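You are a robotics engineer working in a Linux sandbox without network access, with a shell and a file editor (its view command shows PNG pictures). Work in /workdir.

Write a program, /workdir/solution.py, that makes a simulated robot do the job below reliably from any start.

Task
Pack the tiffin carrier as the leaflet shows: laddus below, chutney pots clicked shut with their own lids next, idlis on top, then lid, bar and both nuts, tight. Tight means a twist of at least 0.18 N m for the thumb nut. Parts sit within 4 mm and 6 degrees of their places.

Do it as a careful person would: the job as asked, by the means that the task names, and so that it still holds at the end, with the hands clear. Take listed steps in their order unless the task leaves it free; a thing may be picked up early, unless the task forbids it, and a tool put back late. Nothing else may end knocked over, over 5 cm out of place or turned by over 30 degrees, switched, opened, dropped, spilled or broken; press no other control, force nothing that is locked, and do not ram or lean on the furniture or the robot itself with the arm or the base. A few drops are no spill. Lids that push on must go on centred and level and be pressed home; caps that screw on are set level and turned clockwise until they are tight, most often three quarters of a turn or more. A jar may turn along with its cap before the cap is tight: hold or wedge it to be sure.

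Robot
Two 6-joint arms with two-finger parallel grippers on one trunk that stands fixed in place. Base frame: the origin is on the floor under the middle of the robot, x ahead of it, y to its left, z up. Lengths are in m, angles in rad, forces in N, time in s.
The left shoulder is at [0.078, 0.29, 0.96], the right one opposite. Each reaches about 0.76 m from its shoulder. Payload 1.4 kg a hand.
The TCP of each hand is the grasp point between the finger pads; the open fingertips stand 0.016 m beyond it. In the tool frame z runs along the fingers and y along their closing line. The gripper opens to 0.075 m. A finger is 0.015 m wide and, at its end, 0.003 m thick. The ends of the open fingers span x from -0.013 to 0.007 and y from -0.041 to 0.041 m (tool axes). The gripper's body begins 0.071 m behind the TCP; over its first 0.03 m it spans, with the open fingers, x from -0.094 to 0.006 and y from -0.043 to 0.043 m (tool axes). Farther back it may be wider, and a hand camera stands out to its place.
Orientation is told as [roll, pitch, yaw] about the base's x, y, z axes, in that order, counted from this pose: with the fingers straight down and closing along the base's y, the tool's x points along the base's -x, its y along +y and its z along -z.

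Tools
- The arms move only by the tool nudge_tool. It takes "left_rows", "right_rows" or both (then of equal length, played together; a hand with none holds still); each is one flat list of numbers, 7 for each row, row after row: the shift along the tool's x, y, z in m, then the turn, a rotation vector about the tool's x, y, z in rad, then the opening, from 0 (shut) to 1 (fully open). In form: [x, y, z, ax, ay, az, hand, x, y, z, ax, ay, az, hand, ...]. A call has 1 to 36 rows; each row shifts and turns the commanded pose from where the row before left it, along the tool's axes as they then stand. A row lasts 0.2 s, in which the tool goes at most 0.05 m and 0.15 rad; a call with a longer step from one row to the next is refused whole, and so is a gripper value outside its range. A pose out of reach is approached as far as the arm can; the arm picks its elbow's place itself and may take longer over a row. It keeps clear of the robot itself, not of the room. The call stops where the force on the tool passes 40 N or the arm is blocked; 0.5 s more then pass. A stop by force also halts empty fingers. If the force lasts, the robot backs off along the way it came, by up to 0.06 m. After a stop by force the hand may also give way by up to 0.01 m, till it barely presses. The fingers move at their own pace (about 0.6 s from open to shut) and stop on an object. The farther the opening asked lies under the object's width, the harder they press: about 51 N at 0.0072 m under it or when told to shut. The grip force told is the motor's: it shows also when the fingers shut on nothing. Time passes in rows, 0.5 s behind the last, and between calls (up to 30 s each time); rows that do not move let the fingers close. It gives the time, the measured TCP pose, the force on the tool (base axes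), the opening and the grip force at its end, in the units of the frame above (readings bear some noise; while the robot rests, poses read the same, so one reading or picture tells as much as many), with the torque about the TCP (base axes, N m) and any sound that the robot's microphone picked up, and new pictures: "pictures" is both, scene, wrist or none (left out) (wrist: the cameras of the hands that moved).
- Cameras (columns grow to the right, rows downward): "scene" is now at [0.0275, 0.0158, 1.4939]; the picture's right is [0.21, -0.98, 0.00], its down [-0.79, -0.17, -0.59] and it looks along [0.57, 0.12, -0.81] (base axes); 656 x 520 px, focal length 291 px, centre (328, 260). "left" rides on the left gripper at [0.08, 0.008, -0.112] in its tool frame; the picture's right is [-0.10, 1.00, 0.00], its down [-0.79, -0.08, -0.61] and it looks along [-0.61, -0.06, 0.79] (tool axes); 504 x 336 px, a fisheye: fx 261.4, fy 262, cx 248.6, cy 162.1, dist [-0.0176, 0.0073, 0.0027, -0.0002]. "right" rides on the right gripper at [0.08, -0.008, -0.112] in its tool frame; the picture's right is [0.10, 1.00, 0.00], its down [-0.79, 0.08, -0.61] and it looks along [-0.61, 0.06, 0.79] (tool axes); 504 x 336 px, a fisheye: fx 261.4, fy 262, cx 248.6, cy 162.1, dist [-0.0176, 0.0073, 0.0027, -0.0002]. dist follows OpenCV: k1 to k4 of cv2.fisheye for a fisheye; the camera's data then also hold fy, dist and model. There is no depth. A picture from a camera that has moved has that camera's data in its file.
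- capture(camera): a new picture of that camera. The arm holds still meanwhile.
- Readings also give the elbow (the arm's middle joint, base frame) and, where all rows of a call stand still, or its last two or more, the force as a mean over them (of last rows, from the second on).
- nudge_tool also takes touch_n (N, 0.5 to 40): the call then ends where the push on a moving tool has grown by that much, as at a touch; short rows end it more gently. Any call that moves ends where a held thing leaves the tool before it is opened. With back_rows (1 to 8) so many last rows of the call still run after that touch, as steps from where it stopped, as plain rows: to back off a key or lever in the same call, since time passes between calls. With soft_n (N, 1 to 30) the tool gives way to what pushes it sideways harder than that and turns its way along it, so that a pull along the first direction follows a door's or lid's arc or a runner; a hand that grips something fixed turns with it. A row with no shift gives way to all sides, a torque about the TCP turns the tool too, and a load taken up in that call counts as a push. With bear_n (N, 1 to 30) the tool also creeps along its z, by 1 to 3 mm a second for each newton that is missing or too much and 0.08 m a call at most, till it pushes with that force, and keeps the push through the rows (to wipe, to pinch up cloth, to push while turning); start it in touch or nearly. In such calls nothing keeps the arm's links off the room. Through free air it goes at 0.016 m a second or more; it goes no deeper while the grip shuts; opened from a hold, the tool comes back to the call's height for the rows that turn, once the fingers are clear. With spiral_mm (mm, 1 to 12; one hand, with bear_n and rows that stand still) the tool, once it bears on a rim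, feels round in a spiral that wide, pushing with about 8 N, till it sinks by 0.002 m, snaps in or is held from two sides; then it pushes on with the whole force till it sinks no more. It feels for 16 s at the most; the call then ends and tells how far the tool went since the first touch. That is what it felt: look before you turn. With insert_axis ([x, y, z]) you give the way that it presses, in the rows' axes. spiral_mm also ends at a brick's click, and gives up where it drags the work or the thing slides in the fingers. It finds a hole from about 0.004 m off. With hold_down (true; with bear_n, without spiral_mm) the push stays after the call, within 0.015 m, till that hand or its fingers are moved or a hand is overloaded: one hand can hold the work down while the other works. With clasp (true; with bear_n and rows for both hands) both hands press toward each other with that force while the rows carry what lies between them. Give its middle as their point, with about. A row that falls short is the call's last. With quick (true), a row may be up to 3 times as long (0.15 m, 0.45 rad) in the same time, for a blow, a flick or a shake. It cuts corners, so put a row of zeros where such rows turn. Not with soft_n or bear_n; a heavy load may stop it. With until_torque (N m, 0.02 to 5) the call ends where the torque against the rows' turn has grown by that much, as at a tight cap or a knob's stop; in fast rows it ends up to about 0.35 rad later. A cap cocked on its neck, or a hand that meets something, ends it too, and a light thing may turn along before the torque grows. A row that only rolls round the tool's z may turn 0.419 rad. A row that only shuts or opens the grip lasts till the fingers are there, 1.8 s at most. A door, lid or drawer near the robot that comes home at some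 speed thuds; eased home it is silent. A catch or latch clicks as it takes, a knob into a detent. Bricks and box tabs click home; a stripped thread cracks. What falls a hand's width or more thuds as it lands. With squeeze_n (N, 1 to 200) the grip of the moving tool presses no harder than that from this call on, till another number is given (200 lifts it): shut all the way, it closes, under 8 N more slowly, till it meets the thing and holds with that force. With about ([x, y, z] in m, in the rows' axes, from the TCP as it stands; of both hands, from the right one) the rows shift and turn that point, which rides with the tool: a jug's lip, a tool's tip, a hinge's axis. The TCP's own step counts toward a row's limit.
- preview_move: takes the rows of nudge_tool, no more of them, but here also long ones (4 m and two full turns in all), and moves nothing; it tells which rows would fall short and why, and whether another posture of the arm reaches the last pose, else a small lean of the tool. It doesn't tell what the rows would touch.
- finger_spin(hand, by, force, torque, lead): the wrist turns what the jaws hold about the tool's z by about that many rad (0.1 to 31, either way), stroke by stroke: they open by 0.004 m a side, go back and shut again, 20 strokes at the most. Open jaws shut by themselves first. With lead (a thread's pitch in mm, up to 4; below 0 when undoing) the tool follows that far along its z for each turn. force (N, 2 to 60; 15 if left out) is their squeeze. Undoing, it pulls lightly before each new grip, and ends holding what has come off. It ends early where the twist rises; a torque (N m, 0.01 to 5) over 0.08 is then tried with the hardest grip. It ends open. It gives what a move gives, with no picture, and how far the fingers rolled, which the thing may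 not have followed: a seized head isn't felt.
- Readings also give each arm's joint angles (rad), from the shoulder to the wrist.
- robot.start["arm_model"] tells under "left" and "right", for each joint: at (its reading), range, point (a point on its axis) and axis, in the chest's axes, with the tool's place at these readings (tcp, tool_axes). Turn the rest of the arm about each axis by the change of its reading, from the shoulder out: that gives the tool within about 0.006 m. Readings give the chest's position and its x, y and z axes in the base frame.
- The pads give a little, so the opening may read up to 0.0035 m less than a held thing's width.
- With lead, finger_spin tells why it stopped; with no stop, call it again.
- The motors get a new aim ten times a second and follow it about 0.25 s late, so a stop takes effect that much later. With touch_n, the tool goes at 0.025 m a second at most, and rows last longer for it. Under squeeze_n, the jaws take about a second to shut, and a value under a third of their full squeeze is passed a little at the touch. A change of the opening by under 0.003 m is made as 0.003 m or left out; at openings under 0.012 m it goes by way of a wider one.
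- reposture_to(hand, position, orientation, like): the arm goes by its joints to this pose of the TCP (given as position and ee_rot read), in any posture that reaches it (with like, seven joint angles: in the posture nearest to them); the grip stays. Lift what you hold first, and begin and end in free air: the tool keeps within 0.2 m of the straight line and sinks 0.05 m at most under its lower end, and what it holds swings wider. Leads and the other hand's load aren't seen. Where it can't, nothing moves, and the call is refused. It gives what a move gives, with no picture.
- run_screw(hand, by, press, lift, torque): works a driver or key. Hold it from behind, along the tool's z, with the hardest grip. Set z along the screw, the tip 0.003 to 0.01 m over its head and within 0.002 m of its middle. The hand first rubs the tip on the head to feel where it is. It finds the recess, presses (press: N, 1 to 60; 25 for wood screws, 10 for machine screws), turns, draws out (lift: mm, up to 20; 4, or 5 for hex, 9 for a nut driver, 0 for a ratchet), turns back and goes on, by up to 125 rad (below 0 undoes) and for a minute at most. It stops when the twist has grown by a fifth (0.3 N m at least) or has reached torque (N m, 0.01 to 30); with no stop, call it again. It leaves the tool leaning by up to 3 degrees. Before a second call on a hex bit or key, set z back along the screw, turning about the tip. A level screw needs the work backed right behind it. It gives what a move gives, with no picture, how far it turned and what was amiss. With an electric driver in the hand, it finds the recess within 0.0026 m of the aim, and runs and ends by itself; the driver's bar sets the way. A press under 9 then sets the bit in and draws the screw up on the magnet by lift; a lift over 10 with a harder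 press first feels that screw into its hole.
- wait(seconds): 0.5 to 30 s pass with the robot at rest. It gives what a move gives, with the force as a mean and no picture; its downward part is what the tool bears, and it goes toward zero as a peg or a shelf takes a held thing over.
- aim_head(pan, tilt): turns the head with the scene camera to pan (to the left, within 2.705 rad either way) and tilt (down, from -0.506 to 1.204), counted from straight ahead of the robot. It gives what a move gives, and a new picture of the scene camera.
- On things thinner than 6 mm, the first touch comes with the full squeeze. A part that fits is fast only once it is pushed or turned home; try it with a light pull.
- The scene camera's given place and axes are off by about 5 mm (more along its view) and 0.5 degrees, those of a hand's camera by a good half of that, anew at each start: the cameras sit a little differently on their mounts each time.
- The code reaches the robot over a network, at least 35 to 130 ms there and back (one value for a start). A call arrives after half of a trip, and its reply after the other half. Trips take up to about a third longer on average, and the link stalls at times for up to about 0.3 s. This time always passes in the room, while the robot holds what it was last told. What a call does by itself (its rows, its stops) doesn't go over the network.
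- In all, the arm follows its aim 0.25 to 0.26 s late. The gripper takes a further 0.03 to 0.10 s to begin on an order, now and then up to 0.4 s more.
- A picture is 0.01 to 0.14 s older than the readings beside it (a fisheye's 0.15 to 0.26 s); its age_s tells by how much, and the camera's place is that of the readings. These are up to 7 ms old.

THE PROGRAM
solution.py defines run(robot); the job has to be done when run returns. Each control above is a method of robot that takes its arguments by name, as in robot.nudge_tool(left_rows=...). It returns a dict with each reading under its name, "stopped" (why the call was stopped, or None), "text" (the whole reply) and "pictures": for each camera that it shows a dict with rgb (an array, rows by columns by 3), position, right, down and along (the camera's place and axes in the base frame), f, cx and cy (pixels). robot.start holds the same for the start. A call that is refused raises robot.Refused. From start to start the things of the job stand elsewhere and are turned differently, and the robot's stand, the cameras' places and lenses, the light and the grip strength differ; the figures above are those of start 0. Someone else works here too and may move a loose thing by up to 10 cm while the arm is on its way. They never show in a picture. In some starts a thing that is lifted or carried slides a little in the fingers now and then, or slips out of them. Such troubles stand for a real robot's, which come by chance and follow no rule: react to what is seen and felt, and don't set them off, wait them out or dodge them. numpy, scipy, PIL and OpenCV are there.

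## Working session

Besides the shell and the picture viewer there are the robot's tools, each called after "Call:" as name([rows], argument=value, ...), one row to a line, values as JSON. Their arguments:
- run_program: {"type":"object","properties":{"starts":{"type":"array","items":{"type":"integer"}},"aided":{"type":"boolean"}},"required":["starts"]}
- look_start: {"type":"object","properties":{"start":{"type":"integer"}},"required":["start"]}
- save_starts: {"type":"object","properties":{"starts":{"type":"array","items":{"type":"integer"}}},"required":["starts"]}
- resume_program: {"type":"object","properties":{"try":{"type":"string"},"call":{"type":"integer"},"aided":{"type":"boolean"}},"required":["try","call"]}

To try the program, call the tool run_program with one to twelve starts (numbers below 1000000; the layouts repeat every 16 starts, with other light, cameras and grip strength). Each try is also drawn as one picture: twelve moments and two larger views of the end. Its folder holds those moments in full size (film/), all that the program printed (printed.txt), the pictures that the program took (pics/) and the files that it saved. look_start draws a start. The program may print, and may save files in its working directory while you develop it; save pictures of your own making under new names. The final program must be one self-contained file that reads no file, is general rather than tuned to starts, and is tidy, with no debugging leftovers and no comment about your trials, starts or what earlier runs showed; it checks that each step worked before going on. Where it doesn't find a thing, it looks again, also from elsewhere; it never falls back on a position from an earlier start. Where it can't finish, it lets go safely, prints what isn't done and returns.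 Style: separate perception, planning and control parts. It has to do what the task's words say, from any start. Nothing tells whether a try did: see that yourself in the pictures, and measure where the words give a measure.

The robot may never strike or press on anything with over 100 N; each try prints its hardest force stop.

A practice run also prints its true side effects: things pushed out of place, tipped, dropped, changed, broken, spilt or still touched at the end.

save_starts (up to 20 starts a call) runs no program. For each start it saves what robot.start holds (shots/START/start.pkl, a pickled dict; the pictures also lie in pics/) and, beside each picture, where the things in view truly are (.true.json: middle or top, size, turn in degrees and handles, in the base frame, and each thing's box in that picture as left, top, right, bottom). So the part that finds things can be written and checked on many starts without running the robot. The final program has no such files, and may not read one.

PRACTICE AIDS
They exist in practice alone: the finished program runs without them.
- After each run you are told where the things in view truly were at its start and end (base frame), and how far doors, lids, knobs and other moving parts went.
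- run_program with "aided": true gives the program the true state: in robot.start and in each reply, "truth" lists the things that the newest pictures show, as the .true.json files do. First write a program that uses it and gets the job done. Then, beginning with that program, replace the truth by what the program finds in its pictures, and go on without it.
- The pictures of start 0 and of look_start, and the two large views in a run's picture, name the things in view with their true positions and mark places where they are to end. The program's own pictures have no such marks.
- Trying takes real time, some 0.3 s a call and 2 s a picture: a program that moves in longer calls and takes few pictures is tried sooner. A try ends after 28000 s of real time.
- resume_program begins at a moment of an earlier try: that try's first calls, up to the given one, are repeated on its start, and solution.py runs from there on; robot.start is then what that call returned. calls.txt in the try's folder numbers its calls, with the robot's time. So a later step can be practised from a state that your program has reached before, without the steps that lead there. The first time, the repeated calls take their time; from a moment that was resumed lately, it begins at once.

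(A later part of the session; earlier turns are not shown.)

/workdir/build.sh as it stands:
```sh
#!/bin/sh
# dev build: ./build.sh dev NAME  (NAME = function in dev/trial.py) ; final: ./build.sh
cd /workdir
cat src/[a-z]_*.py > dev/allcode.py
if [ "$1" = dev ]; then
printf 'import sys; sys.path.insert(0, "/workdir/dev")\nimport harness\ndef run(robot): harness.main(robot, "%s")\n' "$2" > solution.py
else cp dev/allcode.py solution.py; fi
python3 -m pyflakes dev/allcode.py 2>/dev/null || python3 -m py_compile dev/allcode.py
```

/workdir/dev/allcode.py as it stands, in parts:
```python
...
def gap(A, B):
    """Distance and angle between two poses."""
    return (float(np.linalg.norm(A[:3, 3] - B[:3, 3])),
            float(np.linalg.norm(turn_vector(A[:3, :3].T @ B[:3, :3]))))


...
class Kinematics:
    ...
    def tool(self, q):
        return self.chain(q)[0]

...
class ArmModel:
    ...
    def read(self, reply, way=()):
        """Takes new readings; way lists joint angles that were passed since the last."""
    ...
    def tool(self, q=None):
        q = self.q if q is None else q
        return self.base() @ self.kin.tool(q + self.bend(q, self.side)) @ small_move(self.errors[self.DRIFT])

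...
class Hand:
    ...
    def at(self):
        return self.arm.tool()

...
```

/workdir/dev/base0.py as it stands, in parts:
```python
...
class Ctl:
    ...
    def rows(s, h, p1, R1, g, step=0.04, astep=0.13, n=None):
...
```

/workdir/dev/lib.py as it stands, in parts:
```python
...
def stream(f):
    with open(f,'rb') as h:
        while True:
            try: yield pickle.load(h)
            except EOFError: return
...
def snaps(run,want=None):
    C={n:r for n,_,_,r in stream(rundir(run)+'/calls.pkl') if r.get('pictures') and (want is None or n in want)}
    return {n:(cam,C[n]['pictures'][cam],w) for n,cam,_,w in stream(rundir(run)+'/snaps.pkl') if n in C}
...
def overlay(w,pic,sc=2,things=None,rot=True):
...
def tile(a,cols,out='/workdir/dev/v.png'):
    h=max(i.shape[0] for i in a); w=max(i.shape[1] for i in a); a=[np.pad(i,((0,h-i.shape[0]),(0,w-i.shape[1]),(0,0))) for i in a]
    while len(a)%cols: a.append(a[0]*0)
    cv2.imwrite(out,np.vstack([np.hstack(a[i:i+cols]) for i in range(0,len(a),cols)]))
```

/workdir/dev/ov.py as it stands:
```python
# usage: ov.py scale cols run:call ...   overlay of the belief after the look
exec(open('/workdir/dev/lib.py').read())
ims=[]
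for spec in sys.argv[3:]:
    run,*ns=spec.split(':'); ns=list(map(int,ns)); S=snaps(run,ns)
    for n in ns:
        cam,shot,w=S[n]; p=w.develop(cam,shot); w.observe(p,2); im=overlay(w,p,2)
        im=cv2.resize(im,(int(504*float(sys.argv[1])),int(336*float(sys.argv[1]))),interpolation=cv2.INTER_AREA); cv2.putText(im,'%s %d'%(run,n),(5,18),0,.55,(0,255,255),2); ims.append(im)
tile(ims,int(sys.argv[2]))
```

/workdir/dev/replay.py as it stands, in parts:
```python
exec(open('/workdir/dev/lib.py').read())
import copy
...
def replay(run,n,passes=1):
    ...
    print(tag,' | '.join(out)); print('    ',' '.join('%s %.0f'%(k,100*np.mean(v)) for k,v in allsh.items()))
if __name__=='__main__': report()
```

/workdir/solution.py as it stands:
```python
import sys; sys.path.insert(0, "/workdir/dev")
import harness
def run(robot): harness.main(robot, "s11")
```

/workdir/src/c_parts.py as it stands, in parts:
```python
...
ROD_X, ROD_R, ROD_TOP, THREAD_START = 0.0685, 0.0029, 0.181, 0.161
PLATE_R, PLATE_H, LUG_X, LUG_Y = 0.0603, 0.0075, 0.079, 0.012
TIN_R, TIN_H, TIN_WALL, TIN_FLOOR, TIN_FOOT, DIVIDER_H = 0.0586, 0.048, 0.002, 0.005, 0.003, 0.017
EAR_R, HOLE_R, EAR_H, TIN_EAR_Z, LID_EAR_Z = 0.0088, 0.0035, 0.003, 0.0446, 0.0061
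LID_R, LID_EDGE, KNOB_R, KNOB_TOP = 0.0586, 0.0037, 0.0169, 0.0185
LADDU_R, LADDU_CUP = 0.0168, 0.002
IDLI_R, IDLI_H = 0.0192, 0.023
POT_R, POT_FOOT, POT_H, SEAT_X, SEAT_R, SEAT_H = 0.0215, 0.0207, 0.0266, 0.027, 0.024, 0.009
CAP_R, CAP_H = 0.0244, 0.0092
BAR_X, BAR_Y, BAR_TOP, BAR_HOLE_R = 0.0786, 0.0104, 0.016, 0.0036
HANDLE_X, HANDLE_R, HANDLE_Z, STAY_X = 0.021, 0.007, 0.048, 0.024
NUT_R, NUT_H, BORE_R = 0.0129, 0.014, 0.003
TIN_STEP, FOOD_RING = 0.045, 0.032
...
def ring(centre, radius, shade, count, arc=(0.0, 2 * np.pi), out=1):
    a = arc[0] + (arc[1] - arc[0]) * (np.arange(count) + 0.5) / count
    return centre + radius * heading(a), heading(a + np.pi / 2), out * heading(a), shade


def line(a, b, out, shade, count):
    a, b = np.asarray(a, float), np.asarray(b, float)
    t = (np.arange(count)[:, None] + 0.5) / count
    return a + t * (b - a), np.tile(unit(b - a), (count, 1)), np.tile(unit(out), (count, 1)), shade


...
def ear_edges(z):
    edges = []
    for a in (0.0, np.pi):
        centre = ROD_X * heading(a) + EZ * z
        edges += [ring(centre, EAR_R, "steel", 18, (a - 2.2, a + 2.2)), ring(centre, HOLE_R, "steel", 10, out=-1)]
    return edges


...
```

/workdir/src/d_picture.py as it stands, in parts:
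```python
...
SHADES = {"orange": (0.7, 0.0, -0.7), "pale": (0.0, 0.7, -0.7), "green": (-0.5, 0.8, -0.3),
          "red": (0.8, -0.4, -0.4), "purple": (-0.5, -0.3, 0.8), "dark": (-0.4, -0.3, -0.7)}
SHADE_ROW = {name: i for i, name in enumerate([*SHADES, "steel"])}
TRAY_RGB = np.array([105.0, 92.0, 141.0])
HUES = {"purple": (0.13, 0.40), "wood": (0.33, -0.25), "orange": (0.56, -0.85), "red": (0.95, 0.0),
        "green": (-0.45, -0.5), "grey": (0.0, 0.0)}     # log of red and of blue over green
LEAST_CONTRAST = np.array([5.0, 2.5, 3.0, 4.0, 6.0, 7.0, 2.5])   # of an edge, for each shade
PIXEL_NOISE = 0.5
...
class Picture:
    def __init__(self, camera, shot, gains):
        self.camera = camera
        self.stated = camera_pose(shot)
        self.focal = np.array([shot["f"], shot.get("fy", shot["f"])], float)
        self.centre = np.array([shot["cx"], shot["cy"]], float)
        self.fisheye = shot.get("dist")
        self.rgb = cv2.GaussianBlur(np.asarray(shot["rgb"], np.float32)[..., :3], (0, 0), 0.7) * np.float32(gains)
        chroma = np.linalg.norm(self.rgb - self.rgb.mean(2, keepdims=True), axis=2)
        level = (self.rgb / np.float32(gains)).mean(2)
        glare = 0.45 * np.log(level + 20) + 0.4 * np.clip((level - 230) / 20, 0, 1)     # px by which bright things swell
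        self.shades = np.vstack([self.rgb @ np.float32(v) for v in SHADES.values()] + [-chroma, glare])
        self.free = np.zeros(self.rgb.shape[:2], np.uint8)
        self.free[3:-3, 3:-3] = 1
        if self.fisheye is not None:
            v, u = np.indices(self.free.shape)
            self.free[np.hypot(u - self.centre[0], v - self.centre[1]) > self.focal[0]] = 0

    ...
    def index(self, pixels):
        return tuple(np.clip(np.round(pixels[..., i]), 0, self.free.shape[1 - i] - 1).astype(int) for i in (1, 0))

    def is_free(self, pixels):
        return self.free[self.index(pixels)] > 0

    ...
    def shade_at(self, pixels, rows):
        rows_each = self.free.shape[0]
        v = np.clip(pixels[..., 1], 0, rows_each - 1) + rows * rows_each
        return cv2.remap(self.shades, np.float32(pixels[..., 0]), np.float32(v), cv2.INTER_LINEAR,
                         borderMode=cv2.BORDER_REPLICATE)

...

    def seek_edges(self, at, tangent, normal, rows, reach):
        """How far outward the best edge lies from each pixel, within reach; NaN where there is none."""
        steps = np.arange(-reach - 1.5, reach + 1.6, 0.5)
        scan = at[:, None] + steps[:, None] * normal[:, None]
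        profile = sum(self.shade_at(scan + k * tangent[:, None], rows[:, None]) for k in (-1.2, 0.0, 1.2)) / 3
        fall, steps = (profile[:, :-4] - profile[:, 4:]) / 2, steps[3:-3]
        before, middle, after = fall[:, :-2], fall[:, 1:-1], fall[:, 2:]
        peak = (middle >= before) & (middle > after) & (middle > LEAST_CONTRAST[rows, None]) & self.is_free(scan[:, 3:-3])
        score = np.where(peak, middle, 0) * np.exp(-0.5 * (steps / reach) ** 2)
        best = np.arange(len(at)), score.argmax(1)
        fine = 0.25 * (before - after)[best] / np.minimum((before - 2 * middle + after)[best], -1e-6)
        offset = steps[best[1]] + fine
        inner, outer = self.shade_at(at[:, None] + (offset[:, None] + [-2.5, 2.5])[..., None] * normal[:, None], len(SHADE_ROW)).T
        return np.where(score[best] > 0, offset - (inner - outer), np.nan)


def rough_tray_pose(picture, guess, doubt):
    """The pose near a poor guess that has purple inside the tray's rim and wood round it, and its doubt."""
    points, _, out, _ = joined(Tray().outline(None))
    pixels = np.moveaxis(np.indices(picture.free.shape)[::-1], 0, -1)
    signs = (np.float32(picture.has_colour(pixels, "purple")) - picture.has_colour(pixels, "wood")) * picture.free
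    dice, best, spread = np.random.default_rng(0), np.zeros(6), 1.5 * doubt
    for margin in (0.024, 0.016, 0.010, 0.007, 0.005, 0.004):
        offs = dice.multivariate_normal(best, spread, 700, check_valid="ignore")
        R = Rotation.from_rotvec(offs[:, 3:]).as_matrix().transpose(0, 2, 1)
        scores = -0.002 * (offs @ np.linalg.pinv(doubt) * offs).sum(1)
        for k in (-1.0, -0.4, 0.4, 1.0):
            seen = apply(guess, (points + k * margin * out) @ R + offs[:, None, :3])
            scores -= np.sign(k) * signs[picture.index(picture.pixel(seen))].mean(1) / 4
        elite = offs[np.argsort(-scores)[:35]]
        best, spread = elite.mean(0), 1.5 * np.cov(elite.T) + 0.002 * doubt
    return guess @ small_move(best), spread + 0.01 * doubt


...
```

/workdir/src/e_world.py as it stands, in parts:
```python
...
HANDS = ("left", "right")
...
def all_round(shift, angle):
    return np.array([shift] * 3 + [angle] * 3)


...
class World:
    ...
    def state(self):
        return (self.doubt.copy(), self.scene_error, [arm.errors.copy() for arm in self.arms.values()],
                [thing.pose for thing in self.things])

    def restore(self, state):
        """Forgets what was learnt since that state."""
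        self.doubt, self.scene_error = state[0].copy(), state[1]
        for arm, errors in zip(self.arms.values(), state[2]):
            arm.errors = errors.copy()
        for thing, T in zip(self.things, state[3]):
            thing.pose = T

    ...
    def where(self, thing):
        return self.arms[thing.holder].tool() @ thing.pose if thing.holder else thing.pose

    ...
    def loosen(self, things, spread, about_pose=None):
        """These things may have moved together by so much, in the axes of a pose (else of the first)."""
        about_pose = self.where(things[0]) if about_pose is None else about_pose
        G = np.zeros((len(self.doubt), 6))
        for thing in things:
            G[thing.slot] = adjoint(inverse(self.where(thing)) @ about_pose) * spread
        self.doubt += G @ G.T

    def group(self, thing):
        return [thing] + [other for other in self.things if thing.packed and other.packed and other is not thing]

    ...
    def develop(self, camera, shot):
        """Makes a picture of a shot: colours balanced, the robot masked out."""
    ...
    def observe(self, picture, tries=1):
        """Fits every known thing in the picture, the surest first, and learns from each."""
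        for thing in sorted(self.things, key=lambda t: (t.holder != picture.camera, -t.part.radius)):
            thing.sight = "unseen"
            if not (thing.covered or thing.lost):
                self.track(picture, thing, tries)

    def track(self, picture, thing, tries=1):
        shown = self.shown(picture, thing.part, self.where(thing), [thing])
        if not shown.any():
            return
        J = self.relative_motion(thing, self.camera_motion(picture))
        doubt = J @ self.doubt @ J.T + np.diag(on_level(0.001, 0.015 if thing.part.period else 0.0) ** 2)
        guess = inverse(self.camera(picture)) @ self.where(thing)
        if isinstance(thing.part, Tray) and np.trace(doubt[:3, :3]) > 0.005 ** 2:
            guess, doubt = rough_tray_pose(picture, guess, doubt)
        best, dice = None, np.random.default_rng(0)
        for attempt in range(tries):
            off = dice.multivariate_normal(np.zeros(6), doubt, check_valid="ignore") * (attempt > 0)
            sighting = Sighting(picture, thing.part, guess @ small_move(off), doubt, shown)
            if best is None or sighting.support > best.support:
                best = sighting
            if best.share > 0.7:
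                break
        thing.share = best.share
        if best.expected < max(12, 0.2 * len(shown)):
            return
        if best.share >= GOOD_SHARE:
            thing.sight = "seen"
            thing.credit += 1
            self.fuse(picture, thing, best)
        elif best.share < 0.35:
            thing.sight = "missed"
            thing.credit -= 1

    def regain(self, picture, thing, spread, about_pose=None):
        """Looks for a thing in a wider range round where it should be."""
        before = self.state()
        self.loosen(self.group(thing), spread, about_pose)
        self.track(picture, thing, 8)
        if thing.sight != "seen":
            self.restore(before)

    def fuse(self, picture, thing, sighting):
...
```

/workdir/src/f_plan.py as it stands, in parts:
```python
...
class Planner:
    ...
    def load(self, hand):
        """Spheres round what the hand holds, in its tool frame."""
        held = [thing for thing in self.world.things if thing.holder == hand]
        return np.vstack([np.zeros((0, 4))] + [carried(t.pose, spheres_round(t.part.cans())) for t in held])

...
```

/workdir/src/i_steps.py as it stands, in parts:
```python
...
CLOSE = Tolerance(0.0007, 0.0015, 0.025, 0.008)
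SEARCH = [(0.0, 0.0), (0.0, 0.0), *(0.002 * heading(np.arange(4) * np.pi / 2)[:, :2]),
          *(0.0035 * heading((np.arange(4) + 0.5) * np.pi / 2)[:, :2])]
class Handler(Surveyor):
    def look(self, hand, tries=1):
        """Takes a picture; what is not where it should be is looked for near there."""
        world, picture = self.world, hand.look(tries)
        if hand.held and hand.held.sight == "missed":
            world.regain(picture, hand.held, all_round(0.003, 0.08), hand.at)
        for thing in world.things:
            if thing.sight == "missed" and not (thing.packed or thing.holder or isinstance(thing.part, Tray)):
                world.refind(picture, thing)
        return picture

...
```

```bash
cd /workdir
cat /tmp/a.txt /tmp/b.txt | tail -n +4; for s in 0 1 6 11; do grep -E "CHECKPOINT" runs/016_start$s/log.txt | tr -d '\n' | sed 's/CHECKPOINT//g'; echo; grep ">>" runs/016_start$s/log.txt | cut -c1-200; done; sed -n '/STEP 3/,/STEP 4/p' runs/016_start11/log.txt | grep -v "  pulse" | cut -c1-210
```

```text
BAR_TOP 14.5: 5.066/9.12/88 | 16.0: 5.252/13.56/86 | 17.5: 5.589/20.18/82
BAR_X 78.0: 5.432/16.17/86 | 79.2: 5.286/13.88/84
HANDLE_Z 47.0: 5.279/13.64/86 | 49.0: 5.281/13.62/86
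CAP_H 8.4: 5.437/3.96/94 | 9.2: 5.252/3.19/95 | 10.0: 5.446/3.58/95
CAP_R 24.1: 5.369/4.52/91 | 24.7: 5.215/2.52/97
TIN_H 47.2: 5.148/7.08/80 | 48.0: 5.252/6.81/82 | 48.8: 5.913/8.86/82
TIN_R 58.3: 5.337/7.07/82 | 58.9: 5.459/7.57/81
TIN_EAR_Z 43.6: 5.207/6.98/82 | 45.6: 5.872/9.23/79
LID_EDGE 2.7: 5.612/14.24/78 | 3.7: 5.252/8.72/82 | 4.7: 5.212/7.86/81
LID_R 58.2: 5.405/11.07/79 | 59.0: 5.300/9.49/82
LID_EAR_Z 5.1: 5.463/12.28/80 | 7.1: 5.326/9.48/81
NUT_H 13.0: 5.419/9.13/86 | 14.0: 5.252/6.18/90 | 15.0: 5.222/4.89/90
NUT_R 12.5: 5.306/6.82/89 | 13.3: 5.306/6.43/89
POT_H 26.0: 5.406/4.98/95 | 26.6: 5.252/3.67/97 | 27.2: 5.232/3.28/97
[57]  0[78]  1[108]  2[138]  3[166]  4[186]  5[206]  6[235]  7[262]  8[286]  9[316]  10[337]  11
[66]  0[85]  1[114]  2[132]  3[150]  4[173]  5[196]  6[247]  7[269]  8[288]  9[313]  10[332]  11
[69]  0[108]  1[134]  2[155]  3[191]  4[208]  5[232]  6[263]  7[281]  8[306]  9[327]  10[348]  11
[57]  0[76]  1[105]  2[124]  3[149]  4[175]  5[192]  6[248]  7[272]  8[297]  9[316]  10[336]  11
[105] STEP 3 a laddu
[106]   move l 21 [140. 479. 990.] err [-0.2 -0.9 -0.4] 0.5deg dq [ 7. -5.  6. -3.  8.  8.] bend 1.65 F [-0.9, -2.0, -4.1] w 10.8
[107]   move r 30 [344. -61. 810.] err [2.  1.8 4. ] 0.8deg dq [ -0. -10.  -2.  -2.  -4.   3.] bend 1.64 F [-0.4, -1.4, 0.6] w 48.1
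[108] look r cam 1.6mm 0.19deg tra:100 tra:100 fra:97(1.1,0.3) lad:66 idl:93 lad:86 div:54
[109]   move r 7 [341. -65. 771.] err [-0.9 -1.5 -1.6] 0.4deg dq [0. 3. 2. 0. 6. 0.] bend 1.67 F [-1.4, 0.7, -0.1] w 48.1
[111]   settle True 2 pulses [ 0.8  1.5  0.6  7.5 -1.7 -0.1] -> [ 0.4  0.5  0.1 -1.6 -0.9 -0.9]
[112] look r cam 1.3mm 0.11deg tra:100 idl:61 idl:87 div!35
[114]   move r 7 [339. -65. 806.] err [-1.8 -2.2 -4.1] 0.5deg dq [-3.  8.  7. -3. -1. -5.] bend 1.64 F [-0.7, -0.1, -1.4] w 32.9
[115] look r cam 0.8mm 0.16deg tra:100 tra:100 idl:100 idl:83 lad:75
[116]   move r 20 [311. 104. 840.] err [-0.3 -0.6 -0.2] 0.1deg dq [-1. -2.  5. -3. -2. -2.] bend 1.39 F [1.1, 0.0, -0.3] w 32.9
[117] look r cam 0.6mm 0.16deg tra:100 lad!24(0.1,0.0) div:56 div:86 lid:63
[118]   move r 11 [312. 104. 787.] err [ 1.1 -0.3  0.5] 0.2deg dq [-1. -0. -2.  1.  3.  1.] bend 1.46 F [-1.9, -2.1, -0.3] w 32.9
[119] look r cam 1.1mm 0.07deg tra:96 lad!0(0.1,0.0) div!30 div:54 lid!27
[120]   settle True 1 pulses [ 0.1 -0.6 -7.2  3.4  2.1  5.6] -> [ 0.7  0.3  1.1 13.1 -1.  -5.5]
[123]   move r 13 [312. 104. 840.] err [ 0.8 -0.9  0.6] 0.1deg dq [-2. -2.  1.  2. -0. -2.] bend 1.38 F [2.3, 1.8, 1.1] w 40.8
[124] look r cam 0.4mm 0.04deg tra:96 lad!0(1.0,0.3) div:55 div:73(0.9,0.3) lid:56
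[124] CHECKPOINT 3
[124] TRUE frame [319.  75.] 146.0| tin(-0,0,z9,y0) laddu(24,-21,z15,t1)
[124] STEP 4 a laddu
```

View /workdir/runs/016_start11/film.png

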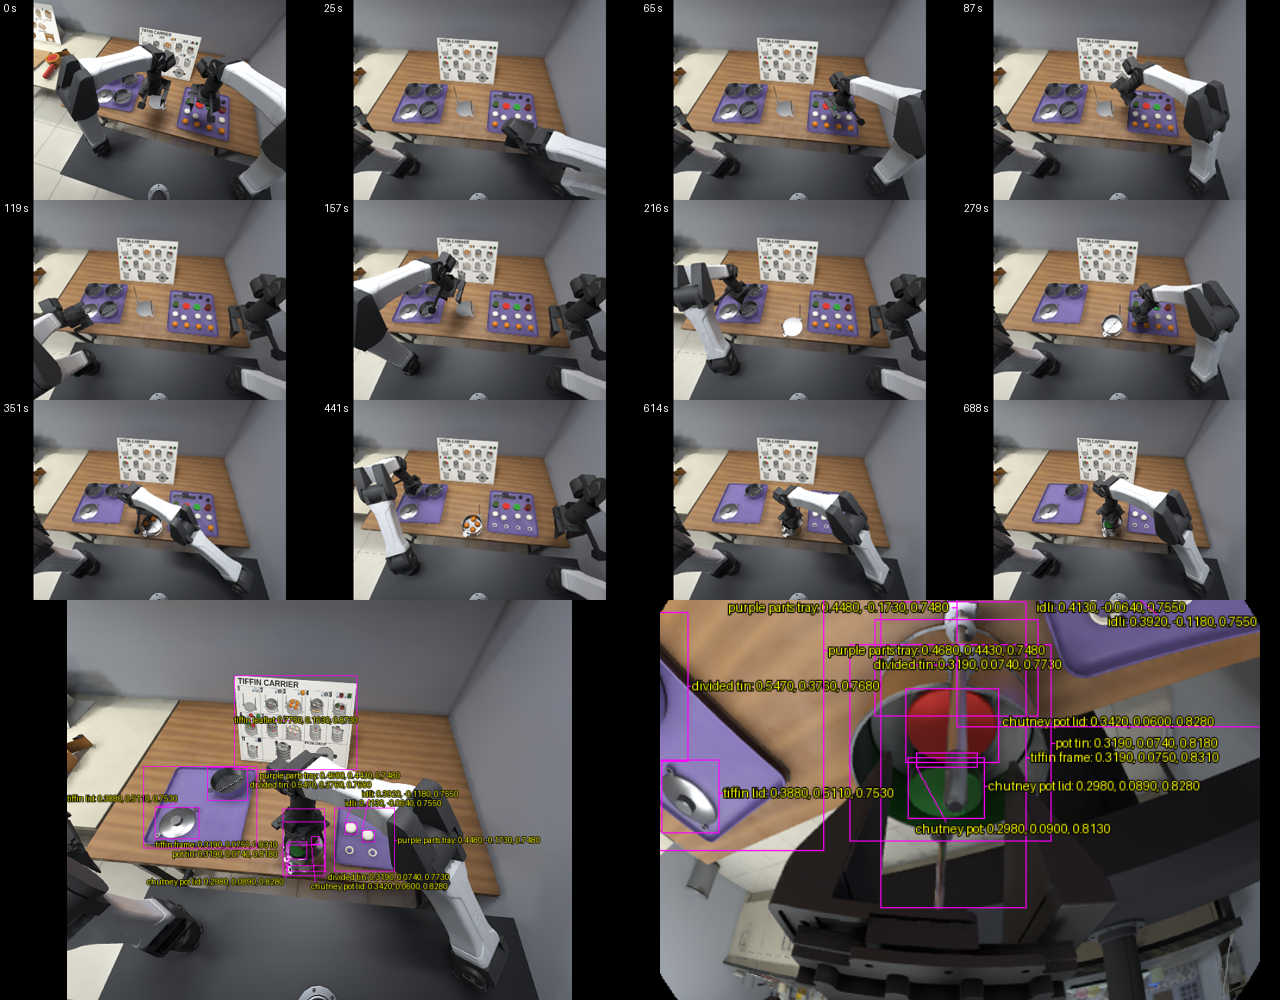

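```bash
cd /workdir && grep TRUE runs/016_start11/log.txt | sed -n 4,8p | cut -c1-200;  sed -n '/STEP 7/,/STEP 8/p' runs/016_start11/log.txt | grep -v "  pulse" | sed 's/ dq .*F / F /' | cut -c1-170 | tail -n +9; python3 dev/ov.py 0.95 3 016_start11:115:117:119:124:204:206
```

```text
[124] TRUE frame [319.  75.] 146.0| tin(-0,0,z9,y0) laddu(24,-21,z15,t1)
[149] TRUE frame [319.  75.] 147.0| tin(-1,-1,z9,y0) laddu(17,-32,z4,t37) laddu(-33,-19,z7,t71)
[175] TRUE frame [319.  75.] 147.0| tin(1,1,z9,y0) laddu(25,-23,z12,t9) laddu(23,23,z13,t5) laddu(-17,-17,z8,t28)
[192] TRUE frame [319.  75.] 147.0| tin(-1,1,z9,y0) laddu(25,-23,z11,t12) laddu(22,24,z13,t5) laddu(-33,-17,z7,t72) laddu(-22,24,z13,t4)
[248] TRUE frame [319.  75.] 147.0| tin(-1,1,z9,y0) tin(-1,1,z54,y-1) laddu(25,-23,z11,t12) laddu(22,24,z13,t5) laddu(-33,-17,z7,t72) laddu(-22,24,z13,t4)
[206] look l cam 0.4mm 0.08deg tra:100 div:81 div!2 lid:85
[207]   move l 28 [306. 122. 943.] err [-1.5  1.  -2.2] 0.6deg F [-2.0, 0.9, -2.7] w 3.5
[208] look l cam 0.3mm 0.03deg tra:100 fra:85(1.9,0.5) lad:83(1.2,0.4) idl:79 idl:88 lad:91(1.3,0.4) lad:100(3.7,0.2) div:63(1.5,0.2)
[209]   move l 11 [268.  51. 934.] err [ 0.3  1.1 -1.4] 0.3deg F [-1.2, 2.0, -4.2] w 3.5
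[210] look l cam 0.1mm 0.09deg tra:100 lad:71
[211]   move l 4 [268.  49. 925.] err [ 0.2 -0.  -0.3] 0.2deg F [0.0, -0.7, -1.1] w 3.5
[212] look l cam 0.3mm 0.03deg tra:97 lad:68
[212]   settle True 0 pulses [ 0.1  0.2  0.  -1.8 -2.6 -0.5] -> [ 0.1  0.2  0.  -1.8 -2.6 -0.5]
[213]   move l 8 [267.  50. 921.] err [ 1.  -0.7  8.2] 1.4deg F [-4.9, 3.4, -0.3] w 3.5
[214] look l cam 0.3mm 0.08deg tra:97 lad:60
[215]   move l 8 [268.  48. 934.] err [ 0.5  0.  -0.1] 0.2deg F [1.0, -2.1, -1.8] w 3.5
[216]   move l 4 [268.  48. 928.] err [ 0.7 -0.9  2.1] 0.5deg F [-0.7, 0.5, -1.8] w 3.5
[217] look l cam 0.2mm 0.02deg tra:100 lad:75
[218]   settle True 1 pulses [-0.5  0.9 -2.6  6.9  4.2 -0.8] -> [-0.5  0.1 -0.  -0.3  0.  -2.7]
[219]   move l 8 [268.  49. 921.] err [ 0.6 -1.1  8.1] 1.3deg F [-3.6, 3.2, 1.0] w 3.5
[220] look l cam 0.1mm 0.06deg tra:97
[221]   move l 8 [269.  48. 934.] err [0.4 0.  0.9] 0.3deg F [0.7, -0.9, -2.2] w 3.5
[222]   move l 4 [266.  50. 928.] err [ 0.9 -0.1  2. ] 0.4deg F [0.8, -1.5, -0.8] w 3.5
[223] look l cam 0.1mm 0.02deg tra:100 lad:65
[226]   settle True 3 pulses [-0.9 -0.1 -2.6  3.8  4.5 -1.3] -> [-0.2  0.1 -0.6  5.  -4.7 -1.4]
[227]   move l 8 [266.  50. 922.] err [ 0.6 -1.2  7.5] 1.2deg F [-4.1, 4.9, 0.1] w 3.5
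[228] look l cam 0.0mm 0.03deg tra:97
[229]   move l 8 [267.  49. 934.] err [0.5 0.2 0.5] 0.2deg F [-1.8, 0.7, -3.8] w 3.5
[230]   move l 4 [267.  47. 926.] err [ 0.9 -0.3 -0.1] 0.1deg F [2.6, -2.7, -0.4] w 3.5
[231] look l cam 0.3mm 0.04deg tra:97 lad:91
[231]   settle True 0 pulses [-0.6  0.2 -0.3 -0.7 -0.6 -1.3] -> [-0.6  0.2 -0.3 -0.7 -0.6 -1.3]
[232]   move l 8 [266.  48. 918.] err [ 0.3 -0.6  4. ] 0.7deg F [-1.5, 2.9, -1.5] w 3.5
[233] look l cam 0.2mm 0.04deg tra:93 lad:50 pot!31(0.0,0.0)
[234]   move l 8 [267.  46. 929.] err [ 0.2 -0.3 -0.2] 0.1deg F [0.0, 0.4, -1.8] w 3.5
[235]   move l 8 [272.  45. 930.] err [ 1.9 -0.9  2.5] 0.5deg F [1.2, -1.5, -0.9] w 3.5
[236] look l cam 0.2mm 0.03deg tra:100 idl:88 lad:80
[238]   settle True 2 pulses [-2.1  0.5 -3.   3.9  5.2 -3.4] -> [ -0.2  -0.   -0.2  -0.8 -10.9  -1.8]
[239]   move l 8 [269.  47. 915.] err [-0.4 -0.1 -0.2] 0.1deg F [-3.5, 3.1, -2.6] w 3.5
[240] look l cam 0.0mm 0.04deg tra:97 lad:56 pot:50(0.5,0.2)
[241]   move l 14 [268.  47. 844.] err [-0.9 -0.3  0.3] 0.1deg F [-1.2, 2.0, -1.7] w 3.5
[242] look l cam 0.8mm 0.08deg tra:93 gre!28 bar:72 pot:63(0.3,0.2)
[243]   settle True 1 pulses [ 0.2  0.6 -1.8 -1.5  0.5  4. ] -> [-0.3 -0.4 -0.4 -3.6 -1.5  1.4]
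[244]   move l 4 [271.  47. 836.] err [ 1.7 -0.3  2.7] 0.3deg F [-0.7, -0.1, 0.5] w 3.5
[247]   move l 14 [272.  46. 933.] err [ 1.4 -0.5  1.7] 0.6deg F [0.7, -0.9, -0.5] w 11.3
[248] look l cam 0.4mm 0.06deg tra:100 fra:55 idl:96 idl:100 redC:83 greC:100 gre:100 bar:92 pot:90(1.6,0.6)
[248] CHECKPOINT 7
[248] TRUE frame [319.  75.] 147.0| tin(-1,1,z9,y0) tin(-1,1,z54,y-1) laddu(25,-23,z11,t12) laddu(22,24,z13,t5) laddu(-33,-17,z7,t72) laddu(-22,24,z13,t4)
[248] STEP 8 the green potTraceback (most recent call last):
  File "/workdir/dev/ov.py", line 7, in <module>
    cam,shot,w=S[n]; p=w.develop(cam,shot); w.observe(p,2); im=overlay(w,p,2)
               ~^^^
KeyError: 204
```

```bash
cd /workdir && python3 dev/ov.py 0.98 3 016_start11:115:117:119:124:206:208:212:214:233
```

```text
(no output)
```

View /workdir/dev/v.png

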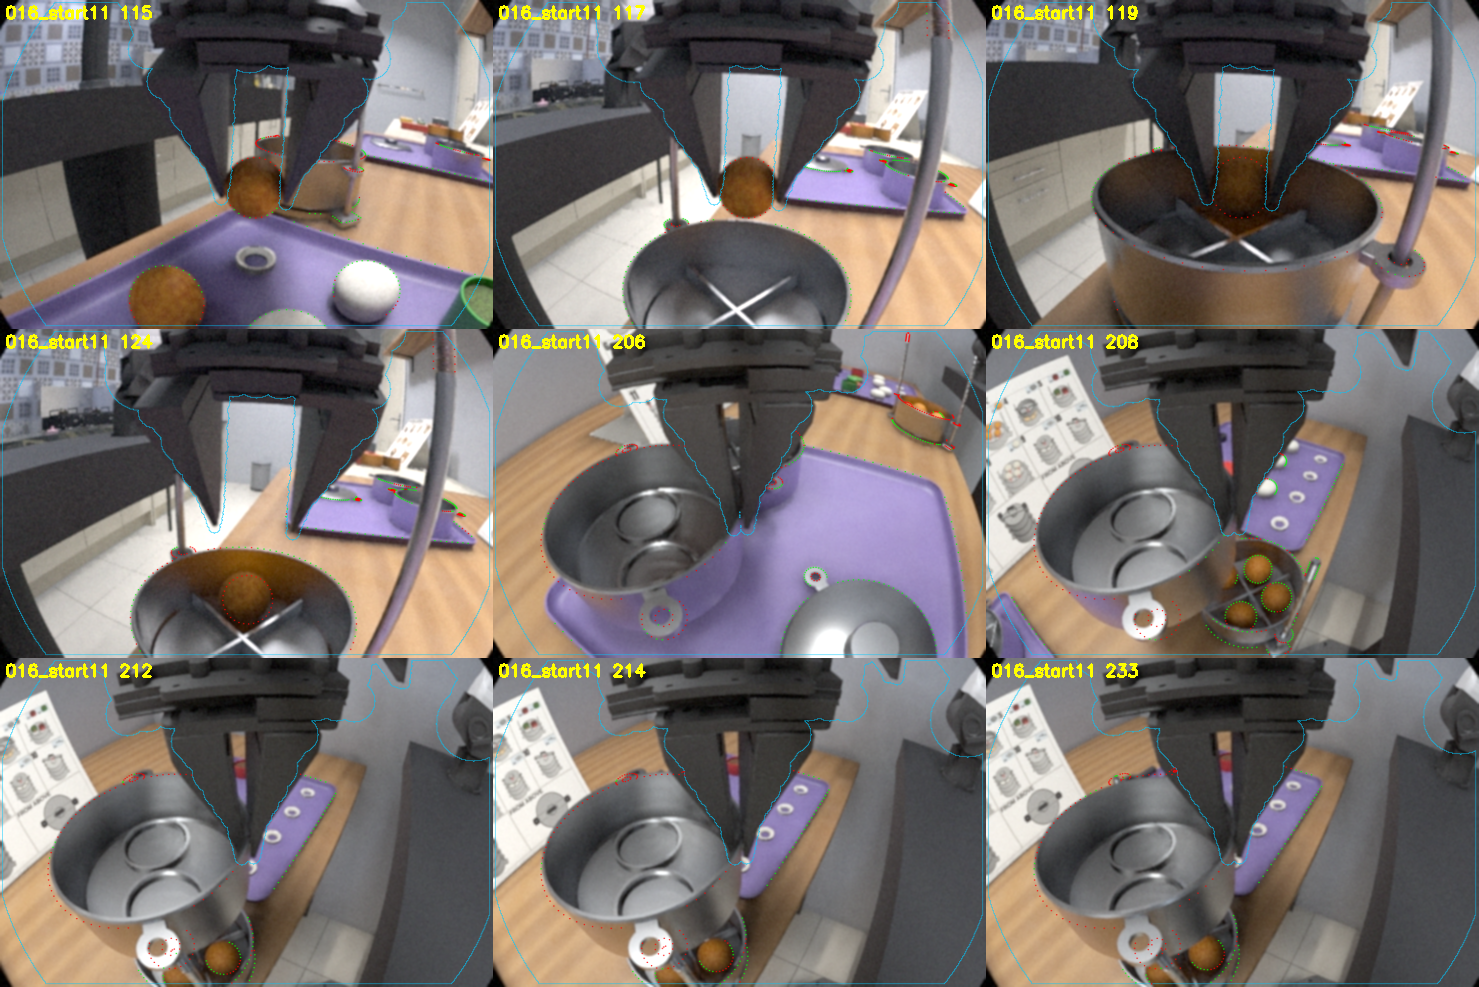

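```bash
cd /workdir && python3 - <<'EOF'
exec(open('/workdir/dev/lib.py').read())
seen={}
for n,name,kw,r in stream('/workdir/runs/016_start0/calls.pkl'):
    for x in r.get('truth') or []: seen[x['name']]=(n,x)
for k,(n,x) in seen.items(): print(n,{a:b for a,b in x.items() if a!='box'})
EOF
python3 - <<'EOF'
s=open('/workdir/src/c_parts.py').read()
s=s.replace("0.0603, 0.0075","0.0603, 0.0088").replace("0.0586, 0.048, 0.002, 0.005, 0.003, 0.017","0.0586, 0.0477, 0.002, 0.006, 0.003, 0.017").replace("0.003, 0.0446, 0.0061","0.003, 0.044, 0.0063").replace("0.0586, 0.0037, 0.0169","0.0587, 0.0041, 0.0169")
s=s.replace("0.0207, 0.0266,","0.0207, 0.027,").replace("CAP_R, CAP_H = 0.0244","CAP_R, CAP_H = 0.0246").replace("0.0786, 0.0104, 0.016,","0.0788, 0.0104, 0.0145,").replace("0.0129, 0.014, 0.003","0.0129, 0.0147, 0.003")
s=s.replace('''[ring(centre, EAR_R, "steel", 18, (a - 2.2, a + 2.2)), ring(centre, HOLE_R, "steel", 10, out=-1)]''','''[ring(centre, EAR_R, "shiny", 18, (a - 2.2, a + 2.2)), ring(centre, HOLE_R, "shiny", 10, out=-1)]''')
open('/workdir/src/c_parts.py','w').write(s)
s=open('/workdir/src/d_picture.py').read()
s=s.replace('''enumerate([*SHADES, "steel"])}''','''enumerate([*SHADES, "steel", "shiny"])}''')
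s=s.replace("7.0, 2.5])   # of an edge","7.0, 2.5, 2.5])   # of an edge")
s=s.replace("[-chroma, glare])","[-chroma, -chroma, glare])")
a=s.index("    def seek_edges("); b=s.index("def rough_tray_pose")
s=s[:a]+'''    def falls(self, scan, tangent, rows):
        """How fast a shade falls outward along each scan line."""
        profile = sum(self.shade_at(scan + k * tangent[:, None], rows) for k in (-1.2, 0.0, 1.2)) / 3
        return (profile[:, :-4] - profile[:, 4:]) / 2

    @staticmethod
    def best_peaks(fall, least, steps, weights):
        before, middle, after = fall[:, :-2], fall[:, 1:-1], fall[:, 2:]
        score = np.where((middle >= before) & (middle > after) & (middle > least), middle, 0) * weights
        best = np.arange(len(fall)), score.argmax(1)
        fine = 0.25 * (before - after)[best] / np.minimum((before - 2 * middle + after)[best], -1e-6)
        return steps[best[1]] + fine, score[best] > 0

    def seek_edges(self, at, tangent, normal, rows, reach):
        """How far outward the best edge lies from each pixel, within reach; NaN where there is none."""
        steps = np.arange(-reach - 1.5, reach + 1.6, 0.5)
        scan, steps = at[:, None] + steps[:, None] * normal[:, None], steps[3:-3]
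        weights = self.is_free(scan[:, 3:-3]) * np.exp(-0.5 * (steps / reach) ** 2)
        fall, bright = self.falls(scan, tangent, rows[:, None]), 110 * np.abs(self.falls(scan, tangent, GLARE_ROW))
        fall = np.where(rows[:, None] == SHADE_ROW["shiny"], np.hypot(np.maximum(fall, 0), bright), fall)
        offset, found = self.best_peaks(fall, LEAST_CONTRAST[rows, None], steps, weights)
        if reach < 3.6:
            grey_offset, on_grey = self.best_peaks(bright, 2.5, steps, weights)
            on_grey &= ~found & (rows == SHADE_ROW["steel"])
            offset, found = np.where(on_grey, grey_offset, offset), found | on_grey
        inner, outer = self.shade_at(at[:, None] + (offset[:, None] + [-2.5, 2.5])[..., None] * normal[:, None], GLARE_ROW).T
        return np.where(found, offset - (inner - outer), np.nan)


'''+s[b:]
s=s.replace("TRAY_RGB = ","GLARE_ROW = len(SHADE_ROW)\nTRAY_RGB = ",1)
open('/workdir/src/d_picture.py','w').write(s)
s=open('/workdir/src/i_steps.py').read()
s=s.replace('''        world, picture = self.world, hand.look(tries)
        if hand.held and hand.held.sight == "missed":
            world.regain(picture, hand.held, all_round(0.003, 0.08), hand.at)
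''','''        world, load = self.world, hand.held
        if load and load.part.period:
            world.loosen([load], SLIDE, hand.at)
        picture = hand.look(tries)
        if load and load.part.period and load.share < 0.65:
            world.regain(picture, load, 5 * SLIDE, hand.at)
''').replace("SEARCH = [","SLIDE = np.array([0.0006, 0.0001, 0.0006, 0.008, 0.015, 0.008])     # of a thing in the fingers, between two looks\nSEARCH = [")
open('/workdir/src/i_steps.py','w').write(s)
s=open('/workdir/src/e_world.py').read()
s=s.replace('''        before = self.state()
        self.loosen(self.group(thing), spread, about_pose)
        self.track(picture, thing, 8)
        if thing.sight != "seen":
            self.restore(before)
''','''        before, sight, share = self.state(), thing.sight, thing.share
        self.loosen(self.group(thing), spread, about_pose)
        self.track(picture, thing, 10)
        if thing.sight != "seen" or thing.share < share + 0.05:
            self.restore(before)
            thing.sight, thing.share = sight, share
''')
s=s.replace('''        thing.share = best.share
''','''        thing.share, thing.sight = best.share, "unseen"
''').replace("            if best.share > 0.7:","            if best.share > 0.8:")
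open('/workdir/src/e_world.py','w').write(s)
EOF
./build.sh dev s11; cat > dev/seq.py <<'EOF'
# usage: seq.py scale cols run n0 n1 [show calls]  : replays the looks n0..n1 with the present code
exec(open('/workdir/dev/lib.py').read())
class H:
    def __init__(s,w): s.w=w
    def look(s,tries): p=s.w.develop(s.cam,s.shot); s.w.observe(p,tries); return p
    held=property(lambda s:next((t for t in s.w.things if t.holder==s.cam),None)); at=property(lambda s:s.w.arms[s.cam].tool())
def seq(run,n0,n1,show,sc,ims):
  S=snaps(run,range(n0,n1+1)); w=None
  for n,(cam,shot,s) in S.items():
    if w is None: w=s; h=H(w); j=Handler.__new__(Handler); j.world=w
    for k in HANDS: a,b=w.arms[k],s.arms[k]; a.q,a.side,a.opening=b.q,b.side,b.opening
    h.cam,h.shot=cam,shot; before={t:t.pose for t in w.things}; p=j.look(h,2)
    print(n,' '.join('%s%s%.0f(%.1f,%.1f)'%(t.part.name[:3],{'seen':':','missed':'!','unseen':'?'}[t.sight],100*t.share,gap(before[t],t.pose)[0]*1e3,np.degrees(gap(before[t],t.pose)[1])) for t in w.things if t.holder or t.packed and t.sight!='unseen'))
    if n in show:
        im=cv2.resize(overlay(w,p,2),(int(504*sc),int(336*sc)),interpolation=cv2.INTER_AREA); cv2.putText(im,'%s %d'%(run,n),(5,18),0,.55,(0,255,255),2); ims.append(im)
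if __name__=='__main__':
    ims=[]; seq(sys.argv[3],int(sys.argv[4]),int(sys.argv[5]),list(map(int,sys.argv[6:])),float(sys.argv[1]),ims)
    if ims: tile(ims,int(sys.argv[2]))
EOF
python3 dev/seq.py 1.45 2 016_start11 206 242 206 208 212 233; python3 dev/replay.py
```

```text
337 {'name': 'tiffin frame', 'centre': [0.403, 0.103, 0.831], 'size': [0.158, 0.12, 0.181], 'yaw': -45.0, 'tilt': 0, 'foot_top_z': [0.74, 0.921]}
337 {'name': 'divided tin', 'centre': [0.627, 0.417, 0.768], 'size': [0.155, 0.117, 0.048], 'yaw': -47.0, 'tilt': 0, 'foot_top_z': [0.744, 0.792]}
337 {'name': 'pot tin', 'centre': [0.404, 0.102, 0.818], 'size': [0.155, 0.117, 0.048], 'yaw': -45.0, 'tilt': 0, 'foot_top_z': [0.794, 0.842]}
337 {'name': 'tiffin lid', 'centre': [0.473, 0.559, 0.753], 'size': [0.155, 0.116, 0.019], 'yaw': -41.0, 'tilt': 0, 'foot_top_z': [0.744, 0.763]}
337 {'name': 'laddu', 'centre': [0.372, 0.102, 0.772], 'size': [0.035, 0.035, 0.035], 'yaw': -140.0, 'tilt': 14, 'foot_top_z': [0.751, 0.794]}
337 {'name': 'idli', 'centre': [0.49, -0.255, 0.755], 'size': [0.038, 0.038, 0.023], 'yaw': -95.0, 'tilt': 0, 'foot_top_z': [0.744, 0.767]}
337 {'name': 'chutney pot', 'centre': [0.424, 0.083, 0.813], 'size': [0.043, 0.043, 0.027], 'yaw': -157.0, 'tilt': 0, 'foot_top_z': [0.8, 0.827]}
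337 {'name': 'carrying bar', 'centre': [0.65, -0.111, 0.772], 'size': [0.159, 0.022, 0.055], 'yaw': -95.0, 'tilt': 0, 'foot_top_z': [0.744, 0.799]}
206 fra:79(1.9,0.1) pot:72(3.3,2.7)
208 fra:85(3.0,0.6) lad:83(2.6,0.6) lad:94(2.8,0.5) lad:100(4.8,0.4) pot:76(0.7,3.5) div:81(2.9,0.4)
210 lad:83(0.1,0.0) pot:66(0.5,0.2)
212 lad:72(0.1,0.0) pot:69(0.1,0.2)
214 lad:65(0.0,0.0) pot:68(1.0,0.4)
217 lad:79(0.0,0.0) pot:70(0.7,0.3)
220 lad:54(0.0,0.0) pot:67(1.0,0.6)
223 lad:69(0.0,0.0) pot:70(1.0,0.5)
228 lad:50(0.0,0.0) pot:71(1.1,0.8)
231 lad:85(0.0,0.0) pot:74(1.4,1.3)
233 lad:53(0.0,0.0) pot:66(2.6,3.2)
236 lad:80(0.1,0.0) pot:63(0.6,0.6)
240 lad:56(0.0,0.0) pot:80(0.3,0.1)
242 fra:83(0.5,0.1) pot:80(0.5,0.4)
 0.46 fr[-0.5 -0.5] | 0.59 fr[-0.6 -0.8] | 0.78 fr[-0.1 -0.4] | 0.58 fr[-0.8 -0.1]
     ray 98 ame 90 Cap 95 Pot 97 dli 97 ddu 96 Nut 88 Bar 90 Tin 85 Lid 90
```

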